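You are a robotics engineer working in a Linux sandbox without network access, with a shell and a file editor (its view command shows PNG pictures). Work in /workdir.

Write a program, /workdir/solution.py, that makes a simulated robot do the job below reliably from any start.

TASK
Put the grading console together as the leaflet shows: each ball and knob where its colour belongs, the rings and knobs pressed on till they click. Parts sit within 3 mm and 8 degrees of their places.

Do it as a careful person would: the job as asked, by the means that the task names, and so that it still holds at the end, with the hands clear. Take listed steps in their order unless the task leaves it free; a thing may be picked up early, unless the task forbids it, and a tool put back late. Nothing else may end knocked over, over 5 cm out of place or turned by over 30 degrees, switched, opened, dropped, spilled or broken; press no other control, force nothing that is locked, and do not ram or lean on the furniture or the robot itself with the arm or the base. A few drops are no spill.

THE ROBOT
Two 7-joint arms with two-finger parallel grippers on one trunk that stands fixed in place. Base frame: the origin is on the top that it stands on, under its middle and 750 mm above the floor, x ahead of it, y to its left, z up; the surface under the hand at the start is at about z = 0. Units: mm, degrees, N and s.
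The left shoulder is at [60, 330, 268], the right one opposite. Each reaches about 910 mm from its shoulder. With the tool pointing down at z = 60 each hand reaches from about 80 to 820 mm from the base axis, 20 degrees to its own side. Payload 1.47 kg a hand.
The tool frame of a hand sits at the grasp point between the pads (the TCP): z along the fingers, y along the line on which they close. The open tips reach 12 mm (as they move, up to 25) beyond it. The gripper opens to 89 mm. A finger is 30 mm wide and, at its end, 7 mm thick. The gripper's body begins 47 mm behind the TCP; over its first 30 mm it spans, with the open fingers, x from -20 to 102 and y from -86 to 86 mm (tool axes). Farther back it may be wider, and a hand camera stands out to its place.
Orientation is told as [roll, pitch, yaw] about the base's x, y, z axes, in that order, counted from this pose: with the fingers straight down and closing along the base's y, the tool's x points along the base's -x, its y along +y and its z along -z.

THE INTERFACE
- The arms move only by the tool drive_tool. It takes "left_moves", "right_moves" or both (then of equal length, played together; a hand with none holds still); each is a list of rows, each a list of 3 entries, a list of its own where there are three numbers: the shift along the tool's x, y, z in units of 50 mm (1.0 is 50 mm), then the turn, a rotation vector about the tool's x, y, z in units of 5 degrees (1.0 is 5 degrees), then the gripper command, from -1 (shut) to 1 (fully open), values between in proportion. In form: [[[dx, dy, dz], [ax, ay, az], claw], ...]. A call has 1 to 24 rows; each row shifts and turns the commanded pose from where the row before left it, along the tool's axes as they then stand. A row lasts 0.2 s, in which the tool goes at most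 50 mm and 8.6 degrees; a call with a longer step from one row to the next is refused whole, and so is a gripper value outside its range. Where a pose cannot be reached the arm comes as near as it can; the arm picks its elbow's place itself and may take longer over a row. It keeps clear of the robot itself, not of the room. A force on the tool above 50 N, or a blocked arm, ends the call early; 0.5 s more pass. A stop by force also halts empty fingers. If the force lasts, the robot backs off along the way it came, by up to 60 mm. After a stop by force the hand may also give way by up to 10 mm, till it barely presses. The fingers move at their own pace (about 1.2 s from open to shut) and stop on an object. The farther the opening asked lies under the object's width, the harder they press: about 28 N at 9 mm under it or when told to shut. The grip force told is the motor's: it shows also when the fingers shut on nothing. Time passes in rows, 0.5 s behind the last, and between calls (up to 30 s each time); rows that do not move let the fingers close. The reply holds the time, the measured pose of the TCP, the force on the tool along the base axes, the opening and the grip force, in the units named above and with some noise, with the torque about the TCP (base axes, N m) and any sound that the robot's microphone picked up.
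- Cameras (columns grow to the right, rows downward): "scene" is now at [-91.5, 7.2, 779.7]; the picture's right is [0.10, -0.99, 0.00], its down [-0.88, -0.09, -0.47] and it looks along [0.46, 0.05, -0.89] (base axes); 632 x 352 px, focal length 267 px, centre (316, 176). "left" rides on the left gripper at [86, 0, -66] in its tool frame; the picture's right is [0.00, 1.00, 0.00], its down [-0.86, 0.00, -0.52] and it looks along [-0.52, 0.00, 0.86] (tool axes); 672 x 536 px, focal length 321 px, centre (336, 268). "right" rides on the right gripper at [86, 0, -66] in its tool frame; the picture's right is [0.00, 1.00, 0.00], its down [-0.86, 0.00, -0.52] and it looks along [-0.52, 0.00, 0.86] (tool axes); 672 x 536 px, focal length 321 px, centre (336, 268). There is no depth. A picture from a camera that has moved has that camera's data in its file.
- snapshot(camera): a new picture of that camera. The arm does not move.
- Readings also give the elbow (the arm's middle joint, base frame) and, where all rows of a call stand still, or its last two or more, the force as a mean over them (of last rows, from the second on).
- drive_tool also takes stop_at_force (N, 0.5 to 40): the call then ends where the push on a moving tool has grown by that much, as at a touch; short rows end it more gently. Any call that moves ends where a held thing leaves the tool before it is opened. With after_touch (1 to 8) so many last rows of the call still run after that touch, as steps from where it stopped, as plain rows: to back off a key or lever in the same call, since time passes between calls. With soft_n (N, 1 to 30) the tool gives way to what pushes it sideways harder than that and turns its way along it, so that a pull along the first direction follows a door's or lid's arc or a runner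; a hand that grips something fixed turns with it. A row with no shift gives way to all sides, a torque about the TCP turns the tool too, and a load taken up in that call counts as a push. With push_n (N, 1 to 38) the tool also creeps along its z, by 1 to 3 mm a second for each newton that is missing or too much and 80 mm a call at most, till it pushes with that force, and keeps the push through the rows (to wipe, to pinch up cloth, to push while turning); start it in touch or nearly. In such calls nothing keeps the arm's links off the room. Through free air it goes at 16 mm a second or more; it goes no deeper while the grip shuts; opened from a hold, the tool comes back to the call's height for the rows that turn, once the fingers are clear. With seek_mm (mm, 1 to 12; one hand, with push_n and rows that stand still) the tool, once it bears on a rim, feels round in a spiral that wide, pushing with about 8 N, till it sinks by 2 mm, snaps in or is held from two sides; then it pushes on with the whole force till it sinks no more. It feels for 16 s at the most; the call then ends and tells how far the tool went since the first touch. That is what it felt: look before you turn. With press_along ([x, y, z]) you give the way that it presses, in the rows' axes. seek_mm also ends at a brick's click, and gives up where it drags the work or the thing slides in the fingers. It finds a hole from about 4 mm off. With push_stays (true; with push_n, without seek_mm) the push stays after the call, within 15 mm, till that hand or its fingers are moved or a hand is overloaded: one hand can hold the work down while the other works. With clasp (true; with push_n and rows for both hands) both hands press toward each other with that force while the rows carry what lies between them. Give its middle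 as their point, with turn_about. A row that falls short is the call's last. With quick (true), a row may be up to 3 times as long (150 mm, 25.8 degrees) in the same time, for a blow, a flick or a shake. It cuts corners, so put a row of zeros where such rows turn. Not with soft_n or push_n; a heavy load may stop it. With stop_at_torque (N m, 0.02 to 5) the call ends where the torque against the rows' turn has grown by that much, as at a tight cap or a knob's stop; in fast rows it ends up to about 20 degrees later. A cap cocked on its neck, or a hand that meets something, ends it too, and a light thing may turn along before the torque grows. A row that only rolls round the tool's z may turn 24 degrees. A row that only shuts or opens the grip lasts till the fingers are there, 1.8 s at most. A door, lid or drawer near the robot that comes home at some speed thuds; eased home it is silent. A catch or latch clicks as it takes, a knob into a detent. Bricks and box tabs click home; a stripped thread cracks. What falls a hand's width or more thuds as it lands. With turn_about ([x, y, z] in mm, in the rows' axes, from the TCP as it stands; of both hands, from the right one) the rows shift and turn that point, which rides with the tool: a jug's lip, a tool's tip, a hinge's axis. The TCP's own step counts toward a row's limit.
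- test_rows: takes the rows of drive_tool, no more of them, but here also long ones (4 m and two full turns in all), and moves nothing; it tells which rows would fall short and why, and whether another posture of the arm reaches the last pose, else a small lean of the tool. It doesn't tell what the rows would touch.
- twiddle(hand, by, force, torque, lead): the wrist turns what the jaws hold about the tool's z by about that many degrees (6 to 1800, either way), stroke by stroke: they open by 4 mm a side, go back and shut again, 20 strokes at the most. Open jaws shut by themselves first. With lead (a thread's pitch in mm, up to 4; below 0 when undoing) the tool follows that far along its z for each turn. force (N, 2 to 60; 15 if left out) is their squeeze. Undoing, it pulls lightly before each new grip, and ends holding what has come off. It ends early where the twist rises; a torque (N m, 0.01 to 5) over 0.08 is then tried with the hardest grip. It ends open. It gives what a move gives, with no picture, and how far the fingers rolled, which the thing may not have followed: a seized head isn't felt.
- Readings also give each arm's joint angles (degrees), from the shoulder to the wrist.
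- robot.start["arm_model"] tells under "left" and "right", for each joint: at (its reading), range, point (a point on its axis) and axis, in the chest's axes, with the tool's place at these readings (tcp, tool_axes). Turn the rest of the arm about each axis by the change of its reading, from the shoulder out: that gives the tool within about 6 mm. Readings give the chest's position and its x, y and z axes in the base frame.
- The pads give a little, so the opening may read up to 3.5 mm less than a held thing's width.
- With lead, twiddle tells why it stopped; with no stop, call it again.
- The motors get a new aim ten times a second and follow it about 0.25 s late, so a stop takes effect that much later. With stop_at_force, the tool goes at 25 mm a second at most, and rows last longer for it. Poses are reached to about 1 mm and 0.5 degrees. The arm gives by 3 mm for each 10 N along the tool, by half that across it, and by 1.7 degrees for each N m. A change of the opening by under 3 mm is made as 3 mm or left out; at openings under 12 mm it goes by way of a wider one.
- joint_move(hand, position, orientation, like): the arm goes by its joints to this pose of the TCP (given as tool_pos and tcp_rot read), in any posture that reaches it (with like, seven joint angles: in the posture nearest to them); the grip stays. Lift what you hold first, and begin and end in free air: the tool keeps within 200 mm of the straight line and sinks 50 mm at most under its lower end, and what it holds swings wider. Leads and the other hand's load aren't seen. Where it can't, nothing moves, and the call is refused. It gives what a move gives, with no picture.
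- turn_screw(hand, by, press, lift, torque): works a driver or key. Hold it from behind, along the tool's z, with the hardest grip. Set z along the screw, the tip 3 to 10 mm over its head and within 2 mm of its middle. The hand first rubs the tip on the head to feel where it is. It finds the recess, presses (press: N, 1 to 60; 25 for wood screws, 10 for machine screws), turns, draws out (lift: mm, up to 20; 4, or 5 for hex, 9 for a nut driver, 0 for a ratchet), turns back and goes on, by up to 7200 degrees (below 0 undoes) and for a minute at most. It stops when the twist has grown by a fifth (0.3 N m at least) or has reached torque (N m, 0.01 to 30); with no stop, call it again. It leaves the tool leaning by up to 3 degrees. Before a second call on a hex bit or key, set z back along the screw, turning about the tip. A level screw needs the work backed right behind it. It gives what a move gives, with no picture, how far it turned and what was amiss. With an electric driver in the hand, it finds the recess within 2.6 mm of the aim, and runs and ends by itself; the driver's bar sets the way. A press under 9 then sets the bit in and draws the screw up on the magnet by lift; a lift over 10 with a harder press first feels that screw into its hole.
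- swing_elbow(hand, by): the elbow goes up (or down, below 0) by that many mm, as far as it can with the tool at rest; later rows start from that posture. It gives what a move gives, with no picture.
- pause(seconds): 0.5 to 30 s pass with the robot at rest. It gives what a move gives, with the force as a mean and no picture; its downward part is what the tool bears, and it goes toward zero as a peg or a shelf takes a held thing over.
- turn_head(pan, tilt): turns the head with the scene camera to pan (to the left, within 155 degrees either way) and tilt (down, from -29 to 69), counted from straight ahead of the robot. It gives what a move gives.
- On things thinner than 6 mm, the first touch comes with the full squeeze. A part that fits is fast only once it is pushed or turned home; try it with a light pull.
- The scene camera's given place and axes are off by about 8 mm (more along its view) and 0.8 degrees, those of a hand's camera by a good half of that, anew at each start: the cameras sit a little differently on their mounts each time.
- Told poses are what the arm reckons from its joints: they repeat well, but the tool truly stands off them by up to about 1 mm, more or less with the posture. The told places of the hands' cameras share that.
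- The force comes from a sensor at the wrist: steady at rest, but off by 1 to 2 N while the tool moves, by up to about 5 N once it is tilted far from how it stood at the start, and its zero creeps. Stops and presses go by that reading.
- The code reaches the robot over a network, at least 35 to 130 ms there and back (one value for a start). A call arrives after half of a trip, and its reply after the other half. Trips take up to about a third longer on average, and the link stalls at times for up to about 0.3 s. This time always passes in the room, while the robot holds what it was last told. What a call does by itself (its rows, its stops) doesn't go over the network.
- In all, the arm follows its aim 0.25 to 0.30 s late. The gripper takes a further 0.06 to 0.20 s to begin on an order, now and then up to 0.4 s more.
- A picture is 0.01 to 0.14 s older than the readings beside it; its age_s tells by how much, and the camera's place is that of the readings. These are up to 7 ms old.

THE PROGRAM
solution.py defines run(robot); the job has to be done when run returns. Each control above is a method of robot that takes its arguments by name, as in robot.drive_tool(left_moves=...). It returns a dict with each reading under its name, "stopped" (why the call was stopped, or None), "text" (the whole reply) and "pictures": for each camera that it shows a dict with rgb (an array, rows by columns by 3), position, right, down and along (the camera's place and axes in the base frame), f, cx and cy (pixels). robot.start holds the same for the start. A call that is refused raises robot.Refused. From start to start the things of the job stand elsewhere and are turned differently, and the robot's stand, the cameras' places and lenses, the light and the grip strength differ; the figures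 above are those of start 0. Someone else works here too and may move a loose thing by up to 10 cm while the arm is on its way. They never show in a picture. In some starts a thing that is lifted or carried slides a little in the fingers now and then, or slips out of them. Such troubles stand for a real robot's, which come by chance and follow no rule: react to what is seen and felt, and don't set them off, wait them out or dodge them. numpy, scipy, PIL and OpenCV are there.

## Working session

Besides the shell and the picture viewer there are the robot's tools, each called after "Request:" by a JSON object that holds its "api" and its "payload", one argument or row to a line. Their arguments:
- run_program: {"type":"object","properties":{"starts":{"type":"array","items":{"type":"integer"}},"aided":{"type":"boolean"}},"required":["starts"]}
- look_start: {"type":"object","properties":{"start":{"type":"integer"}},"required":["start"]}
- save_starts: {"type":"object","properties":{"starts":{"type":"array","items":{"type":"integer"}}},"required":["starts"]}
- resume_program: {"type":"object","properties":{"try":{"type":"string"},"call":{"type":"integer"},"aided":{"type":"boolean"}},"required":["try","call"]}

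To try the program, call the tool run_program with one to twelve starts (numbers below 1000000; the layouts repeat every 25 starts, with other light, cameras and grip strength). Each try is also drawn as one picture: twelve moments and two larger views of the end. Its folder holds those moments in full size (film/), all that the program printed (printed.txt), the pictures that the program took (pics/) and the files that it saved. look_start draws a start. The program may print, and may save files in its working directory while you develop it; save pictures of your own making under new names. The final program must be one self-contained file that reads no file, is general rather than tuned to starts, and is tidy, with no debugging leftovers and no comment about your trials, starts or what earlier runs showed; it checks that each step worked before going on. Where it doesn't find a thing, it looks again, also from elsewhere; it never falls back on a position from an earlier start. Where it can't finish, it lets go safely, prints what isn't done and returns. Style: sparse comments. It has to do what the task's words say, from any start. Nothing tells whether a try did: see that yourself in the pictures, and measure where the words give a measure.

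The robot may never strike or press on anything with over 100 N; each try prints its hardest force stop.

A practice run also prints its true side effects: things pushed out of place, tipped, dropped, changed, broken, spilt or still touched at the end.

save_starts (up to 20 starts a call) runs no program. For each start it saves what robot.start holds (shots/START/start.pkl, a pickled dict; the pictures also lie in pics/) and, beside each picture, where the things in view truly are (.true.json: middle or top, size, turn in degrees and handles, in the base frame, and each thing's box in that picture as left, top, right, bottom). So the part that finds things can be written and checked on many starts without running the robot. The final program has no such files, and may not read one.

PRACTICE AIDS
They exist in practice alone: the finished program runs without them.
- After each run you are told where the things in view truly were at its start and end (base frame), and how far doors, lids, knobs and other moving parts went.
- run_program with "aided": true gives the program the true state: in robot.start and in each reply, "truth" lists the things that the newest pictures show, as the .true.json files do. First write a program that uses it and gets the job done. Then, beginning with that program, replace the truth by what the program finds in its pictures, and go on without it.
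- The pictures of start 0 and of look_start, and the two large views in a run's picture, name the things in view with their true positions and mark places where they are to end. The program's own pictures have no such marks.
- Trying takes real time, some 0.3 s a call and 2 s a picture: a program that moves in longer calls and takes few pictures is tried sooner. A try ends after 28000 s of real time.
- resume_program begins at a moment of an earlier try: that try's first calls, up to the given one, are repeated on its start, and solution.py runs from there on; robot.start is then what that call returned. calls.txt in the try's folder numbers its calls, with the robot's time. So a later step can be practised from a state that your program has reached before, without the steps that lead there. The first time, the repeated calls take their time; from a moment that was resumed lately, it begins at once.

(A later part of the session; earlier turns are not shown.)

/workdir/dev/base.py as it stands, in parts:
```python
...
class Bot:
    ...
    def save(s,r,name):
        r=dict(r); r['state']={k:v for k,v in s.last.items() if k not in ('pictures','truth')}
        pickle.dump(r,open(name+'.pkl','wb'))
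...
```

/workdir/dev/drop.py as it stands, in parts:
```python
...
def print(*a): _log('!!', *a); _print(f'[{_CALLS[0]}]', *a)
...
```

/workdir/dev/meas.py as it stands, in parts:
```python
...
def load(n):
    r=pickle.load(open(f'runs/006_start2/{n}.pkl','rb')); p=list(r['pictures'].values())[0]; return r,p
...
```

View /workdir/runs/017_start514/film.png

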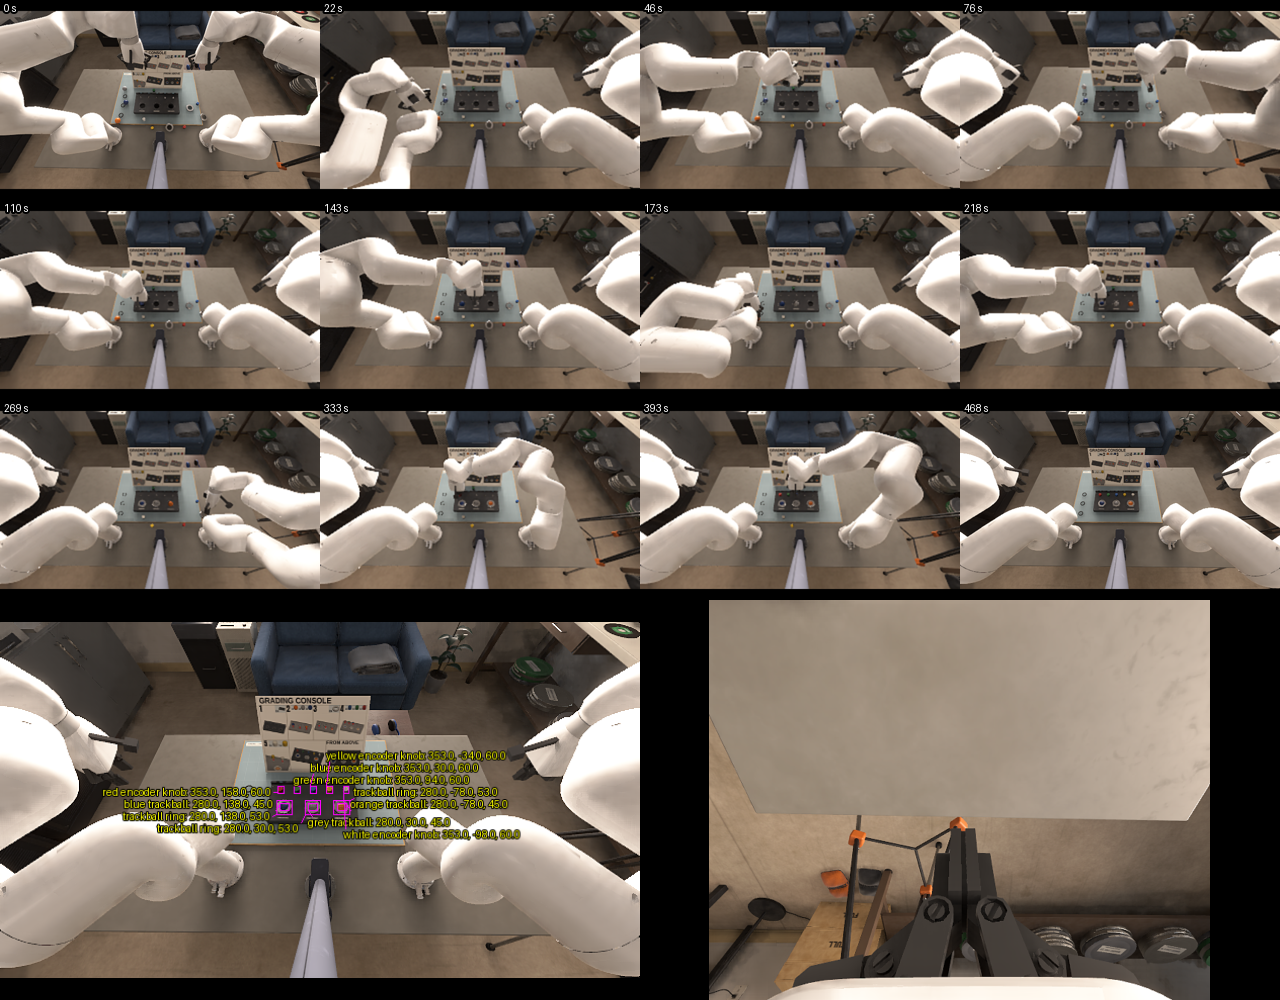

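```bash
cd /workdir && cat runs/017_start514/printed.txt && sed -n 1,90p runs/017_start514/calls.txt | cut -c1-220; grep -n "met something" -B25 -A12 solution.py | sed -n 1,120p
```

```text
orange ball at y = -108 on the console: the hand met something on its way down
orange ball at y = -108 on the console: the hand met something on its way down
The console is put together.
1 2.9 s joint_move
2 5.6 s joint_move
3 6.7 s turn_head
4 6.7 s snapshot
5 11.3 s joint_move
6 11.4 s snapshot
7 14.5 s joint_move
8 14.6 s snapshot
9 18.9 s joint_move
10 18.9 s snapshot
11 21.7 s joint_move
12 21.7 s snapshot
13 30.1 s joint_move
14 30.1 s snapshot
15 39.0 s joint_move
16 39.0 s snapshot
17 46.3 s joint_move
18 46.3 s snapshot
19 54.6 s joint_move
20 58.1 s joint_move
21 58.1 s snapshot
22 60.9 s joint_move
23 60.9 s snapshot
24 66.0 s joint_move
25 66.1 s snapshot
26 68.3 s joint_move
27 68.4 s snapshot
28 76.5 s joint_move
29 76.6 s snapshot
30 85.9 s joint_move
31 87.9 s joint_move
32 89.3 s drive_tool
33 89.4 s snapshot
34 97.8 s drive_tool
35 100.8 s drive_tool
36 102.3 s drive_tool
37 103.9 s drive_tool
38 107.9 s joint_move
39 108.0 s snapshot
40 109.1 s drive_tool
41 109.9 s drive_tool
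42 112.8 s drive_tool
43 114.0 s drive_tool
44 115.2 s drive_tool
45 116.2 s drive_tool
46 116.3 s snapshot
47 119.2 s joint_move
48 121.0 s drive_tool
49 121.1 s snapshot
50 126.6 s drive_tool
51 129.6 s drive_tool
52 131.1 s drive_tool
53 132.7 s drive_tool
54 134.5 s joint_move
55 134.5 s snapshot
56 135.6 s drive_tool
57 136.4 s drive_tool
58 139.1 s drive_tool
59 140.3 s drive_tool
60 141.5 s drive_tool
61 142.5 s drive_tool
62 142.6 s snapshot
63 146.1 s joint_move
64 147.1 s drive_tool
65 147.2 s snapshot
66 153.0 s drive_tool
67 153.8 s drive_tool
68 154.6 s drive_tool
69 156.2 s joint_move
70 156.2 s snapshot
71 162.8 s drive_tool
72 163.6 s drive_tool
73 164.4 s drive_tool
74 165.8 s drive_tool
75 165.9 s snapshot
76 173.3 s drive_tool
77 176.3 s drive_tool
78 177.7 s drive_tool
79 179.3 s drive_tool
80 182.3 s joint_move
81 182.3 s snapshot
82 183.4 s drive_tool
83 186.2 s drive_tool
84 187.6 s drive_tool
85 188.8 s drive_tool
86 189.7 s joint_move
87 189.8 s snapshot
88 192.5 s joint_move
89 193.9 s drive_tool
90 194.0 s snapshot
1531-                self.planner.failed.append((self.arm, self.arm.pose))
1532-                raise Setback('there is no room to grasp it')
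1533-            if fresh and plan.at_hand():
1534-                return part, plan
1535-            if plan.hidden > 0.4:
1536-                # From over the part the camera would not see it, so it looks from elsewhere first.
1537-                part = self.see_again(part, self.look_at(part.centre, 180, arms=[plan.arm]))
1538-                plan, fresh = plan.adjusted(part), False
1539-                if plan:
1540-                    self.go(plan)
1541-                    return part, plan
1542-                continue
1543-            self.go(plan)
1544-            self.arm.grip(plan.width)
1545-            part, fresh = self.see_again(part, self.arm.look()), True
1546-        raise Setback('the hand could not be lined up with it')
1547-
1548-    def fetch(self, seat):
1549-        part, plan = self.line_up(seat)
1550-        arm, size = self.arm, plan.held.across
1551-        arm.grip(plan.width)
1552-        arm.line(plan.pose.shifted(30 * UP * (part.centre[2] < 40) + 15 * UP))
1553-        arm.feel(plan.pose, 6, step=4)
1554-        if norm(arm.pose.origin - plan.pose.origin) > 3.5:
1555-            self.planner.failed.append((arm, plan.pose))
1556:            raise Setback('the hand met something on its way down')
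1557-        arm.grip(size - 12)
1558-        if not size - 4.5 < arm.width < size + 2:
1559-            arm.grip(plan.width)
1560-            self.empty_grasps.append(part.centre)
1561-            raise Setback('the fingers did not close on it')
1562-        self.bench.parts.remove(part)
1563-        held = arm.pose.part_to_local(part)
1564-        squared = [0, 1, 0] if abs(held.axis[1]) > 0.7 else [1, 0, 1]
1565-        arm.held = replace(held, centre=held.centre * [1, 0, 1], axis=unit(held.axis * squared))
1566-        if part.kind is BALL:
1567-            arm.held.axis = -UP
1568-        self.misses = 0
```

```bash
cd /workdir && ls runs/017_start514 runs/017_start514/pics | head -70 && python3 - <<'E'
import glob,json
from PIL import Image
fs=sorted(glob.glob('runs/017_start514/pics/*.png'))
for f in fs[:32]:
    try:
        d=json.load(open(f[:-4]+'.json'))
        print(f.split('/')[-1], d.get('position'), d.get('along'))
    except Exception as e: print(f,e)
E
grep -n "def feel" -A22 solution.py
```

```text
runs/017_start514:
calls.txt
film
film.png
pics
printed.txt
solution.py

runs/017_start514/pics:
000_left.json
000_left.png
000_right.json
000_right.png
000_scene.json
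000_scene.png
005_scene.json
005_scene.png
007_left.json
007_left.png
010_left.json
010_left.png
012_left.json
012_left.png
015_left.json
015_left.png
018_left.json
018_left.png
021_left.json
021_left.png
024_left.json
024_left.png
028_right.json
028_right.png
031_right.json
031_right.png
034_right.json
034_right.png
036_right.json
036_right.png
039_right.json
039_right.png
044_left.json
044_left.png
052_left.json
052_left.png
061_left.json
061_left.png
064_left.json
064_left.png
072_left.json
072_left.png
080_left.json
080_left.png
083_left.json
083_left.png
089_left.json
089_left.png
095_left.json
095_left.png
102_left.json
102_left.png
109_left.json
109_left.png
113_left.json
113_left.png
120_left.json
120_left.png
127_left.json
127_left.png
136_left.json
000_left.png [281.6, 133.5, 422.1] [0.5169, 0.0003, -0.8561]
000_right.png [315.5, -231.1, 389.1] [0.5176, 0.0006, -0.8555]
000_scene.png [-86.9, 0.6, 783.8] [0.5153, 0.0043, -0.857]
005_scene.png [-88.1, 0.1, 782.5] [0.5002, 0.0007, -0.8659]
007_left.png [298.8, 30.0, 347.9] [0.228, 0.0014, -0.9737]
010_left.png [283.7, 33.0, 219.0] [-0.0404, 0.2205, -0.9745]
012_left.png [284.8, 32.7, 238.9] [-0.2155, -0.0782, -0.9734]
015_left.png [252.9, 395.9, 272.3] [-0.5258, -0.4345, -0.7313]
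018_left.png [342.3, 300.1, 311.4] [-0.2176, -0.0725, -0.9734]
021_left.png [119.1, 32.3, 311.3] [-0.1093, 0.1991, -0.9739]
024_left.png [400.8, 30.8, 310.8] [-0.221, 0.0779, -0.9722]
028_right.png [281.0, 29.9, 347.3] [0.2156, 0.0772, -0.9734]
031_right.png [281.0, 30.2, 217.0] [0.0389, -0.2239, -0.9739]
034_right.png [281.8, 31.0, 237.4] [-0.2287, 0.0007, -0.9735]
036_right.png [143.6, -240.7, 310.4] [-0.1738, 0.1526, -0.9729]
039_right.png [343.6, -239.5, 310.7] [-0.0411, 0.2257, -0.9733]
044_left.png [399.7, 298.2, 197.4] [-0.4983, -0.1313, -0.8571]
052_left.png [193.0, 140.2, 196.5] [0.5196, -0.0053, -0.8543]
061_left.png [193.9, 139.2, 222.8] [0.5134, 0.0007, -0.8582]
064_left.png [389.7, 248.5, 197.6] [0.3656, 0.3651, -0.8561]
072_left.png [192.6, 32.1, 196.7] [0.5182, -0.0052, -0.8553]
080_left.png [193.4, 32.1, 222.1] [0.5176, -0.0013, -0.8556]
083_left.png [260.6, 253.4, 150.3] [-0.7588, 0.4373, -0.4827]
089_left.png [276.2, 311.8, 149.7] [-0.8746, -0.0001, -0.4848]
095_left.png [275.4, 311.4, 149.2] [-0.8775, -0.0057, -0.4797]
102_left.png [200.5, -76.0, 201.3] [0.5154, -0.0054, -0.857]
109_left.png [192.0, -76.3, 222.5] [0.5189, -0.0024, -0.8548]
113_left.png [197.7, -203.8, 183.3] [0.4998, -0.1313, -0.8561]
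120_left.png [192.8, 140.2, 182.3] [0.5196, -0.0011, -0.8544]
127_left.png [194.4, 139.1, 194.5] [0.5173, 0.0024, -0.8558]
136_left.png [193.4, -64.8, 208.8] [-0.2994, 0.0262, -0.9537]
143_left.png [188.0, 32.6, 182.2] [0.5239, -0.0046, -0.8518]
1029:    def feel(self, goal, force, step=2.5):
1030-        return self.line(goal, step, stop_at_force=force)
1031-
1032-    def rise(self, height):
1033-        """Lifts the hand straight up till its lowest point is this high."""
1034-        missing = height - self.pose.to_base(self.body())[:, 2].min()
1035-        if missing > 2 and self.line(self.pose.shifted(missing * UP), 20.0):
1036-            raise Setback('the hand was stopped on its way up')
1037-
1038-    def grip(self, width):
1039-        if width != self.asked_width:
1040-            self.asked_width = float(width)
1041-            self.drive([(np.zeros(3), np.zeros(3))])
1042-
1043-    def swing_gap(self, start, end, bench):
1044-        """The clearance at steps along a move by the joints."""
1045-        joints = np.linspace(start, end, 3 + int(max(abs(end - start)[:6].max() / 4, abs(end - start)[6] / 15)))
1046-        tool = self.forward(joints)[0]
1047-        hand = bench.air_gap(self.body() @ tool.axes.mT + tool.origin[:, None]).min(1)
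1048-        return np.minimum(hand, self.link_gap(joints, bench))
1049-
1050-    def route(self, goal, joints, bench):
1051-        """Stops (pose, joints) on a clear way to the goal, as low as may be."""
```

```bash
cd /workdir && python3 - <<'E'
from PIL import Image
ims=[Image.open(f'runs/017_start514/pics/{n}_left.png') for n in ('083','089','095')]
W=Image.new('RGB',(672*3,536))
for i,m in enumerate(ims): W.paste(m,(672*i,0))
W.save('/tmp/s514.png')
E
ls runs/017_start514/film; sed -n 985,1030p solution.py
```

```text
00_0s.png
01_22s.png
02_46s.png
03_76s.png
04_110s.png
05_143s.png
06_173s.png
07_218s.png
08_269s.png
09_333s.png
10_393s.png
11_468s.png
        gap = np.minimum(bench.wall_gap(spine), spine[..., 2] - BOARD_TOP)
        return np.minimum(gap, bench.side_margin(spine)).min(0) - 48

    def may_reach(self, poses):
        """A quick test of many poses by where the wrist would be."""
        wrist = poses.origin - WRIST * poses.axes[..., 2]
        return (abs(norm(wrist - self.shoulder) - 485) < 310) & (norm((wrist - self.shoulder * [1, -1, 1])[:, :2]) > 205)

    def clear_of_robot(self, pose):
        """Whether the hand keeps the distance that the robot asks for from both arms' bases."""
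        hand = pose.to_base(gripper_points(70))[:, :2]
        return norm(hand - self.shoulder[:2]).min() > 74 and norm(hand - self.shoulder[:2] * [1, -1]).min() > 150

    def posture(self, bench, *poses):
        """Joint angles for the first pose, from which the others are in reach too, or None."""
        swivels = (0, 30, -30, 55, -55)
        joints, fine = self.inverse(Frame.stack(poses * len(swivels)), np.repeat(swivels, len(poses)))
        for rows, ok in zip(joints.reshape(-1, len(poses), 7), fine.reshape(-1, len(poses)).all(1)):
            if ok and np.ptp(rows, axis=0).max() < 70 and self.link_gap(rows, bench).min() > 8:
                return rows[0]
        return None

    def twist(self, pose):
        """How far the wrist is wound at this pose, from the middle of its range."""
        return wrap(pose.yaw - heading(pose.origin - self.shoulder) - 180)

    def body(self):
        """Points on the hand and on what it holds, in the tool's frame."""
        points = gripper_points(round(float(self.width)))
        return np.r_[points, hull_points(self.held)] if self.held else points

    def drive(self, rows, **options):
        claw = 2 * self.asked_width / FULL_OPEN - 1
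        rows = [[(shift / 50).tolist(), (about / 5).tolist(), claw] for shift, about in rows]
        return any(self.call('drive_tool', **{f'{self.name}_moves': rows[i:i + 24]}, **options)
                   for i in range(0, len(rows), 24))

    def line(self, goal, step=30.0, **options):
        """Moves the tool straight to the goal; tells whether it was stopped."""
        shift, about = goal.origin - self.pose.origin, turn_between(self.pose.axes, goal.axes)
        count = int(max(1, np.ceil(norm(shift) / step), np.ceil(norm(about) / 6)))
        return self.drive([(shift @ self.pose.axes @ turn(about * i / count) / count, about / count)
                           for i in range(count)], **options)

    def feel(self, goal, force, step=2.5):
        return self.line(goal, step, stop_at_force=force)
```

View /tmp/s514.png

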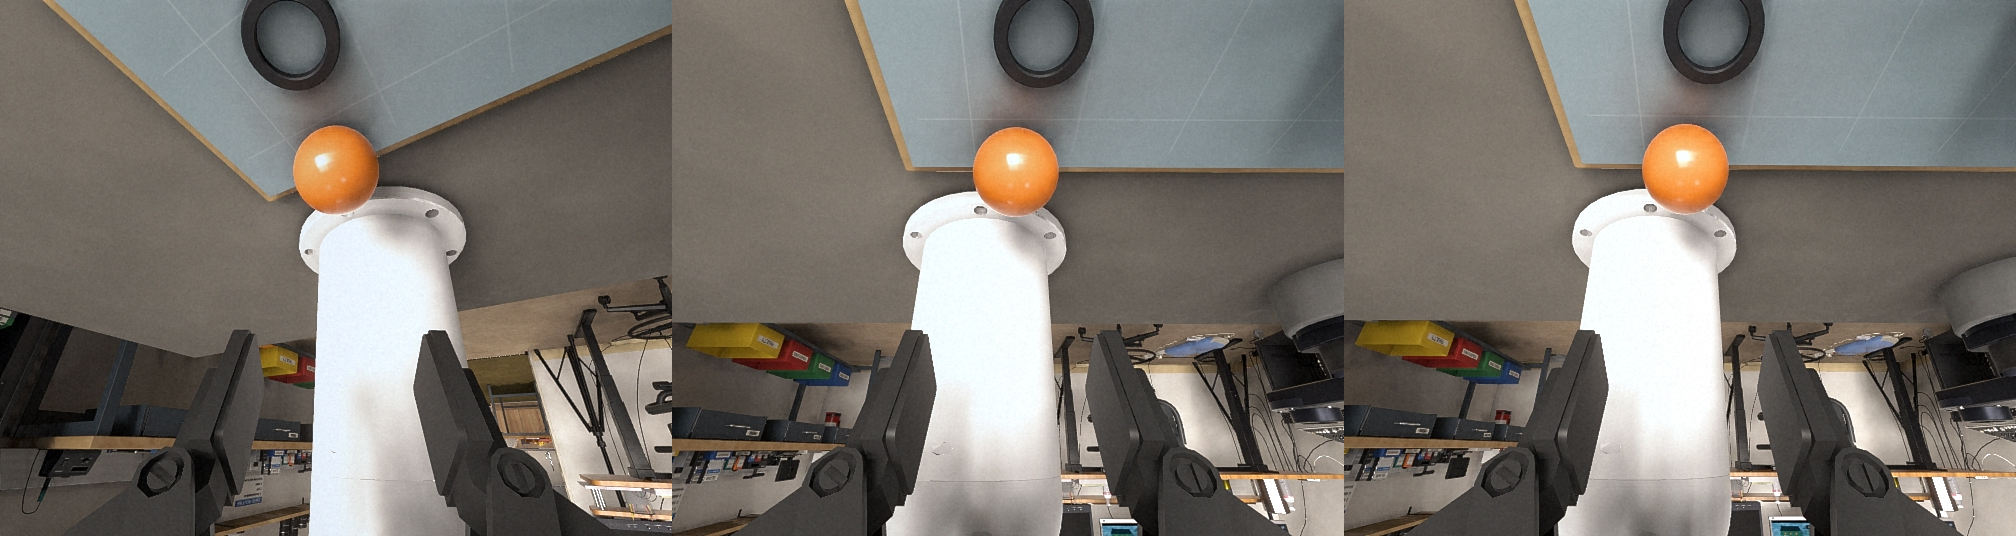

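```bash
cd /workdir && cmp solution.py runs/017_start514/solution.py && cmp solution.py runs/016_start500/solution.py && echo identical; grep -nE "open\(|pickle|imwrite|imread|np\.load|np\.save|truth|\.save\(|TODO|DEBUG|debug|trial|earlier run|start [0-9]" solution.py; echo ---; grep -nE "^import|^from" solution.py; echo ---; grep -n "print(" solution.py; echo ---; grep -nE "^\s*#|  # " solution.py | cut -c1-170; python3 -m pyflakes solution.py 2>&1 | head; echo ---; cat runs/016_start5*/printed.txt runs/017_start5*/printed.txt | sed 's/.*console: //' | sort | uniq -c
```

```text
identical
---
6:from contextlib import suppress
7:from dataclasses import dataclass, field, replace
8:from functools import lru_cache, partial, reduce
9:from itertools import product
11:import cv2
12:import numpy as np
13:from scipy.optimize import least_squares
14:from scipy.spatial.transform import Rotation
---
1394:            print(f'The {arm.name} camera got no clear look at the console, so that hand is not used.')
1674:                print(f'{seat}: {setback}')
1725:        print(f'Stopped: {setback}')
1729:    print('Not done: ' + '; '.join(left) if left else 'The console is put together.')
---
579:            # A standing knob's side may be as dark as its shadow, so its top counts by itself too.
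1536:                # From over the part the camera would not see it, so it looks from elsewhere first.
python3.13: No module named pyflakes
---
     24 The console is put together.
      2 it is not where it was
      2 it slipped out of the fingers
      7 the fingers did not close on it
      2 the hand met something on its way down
```

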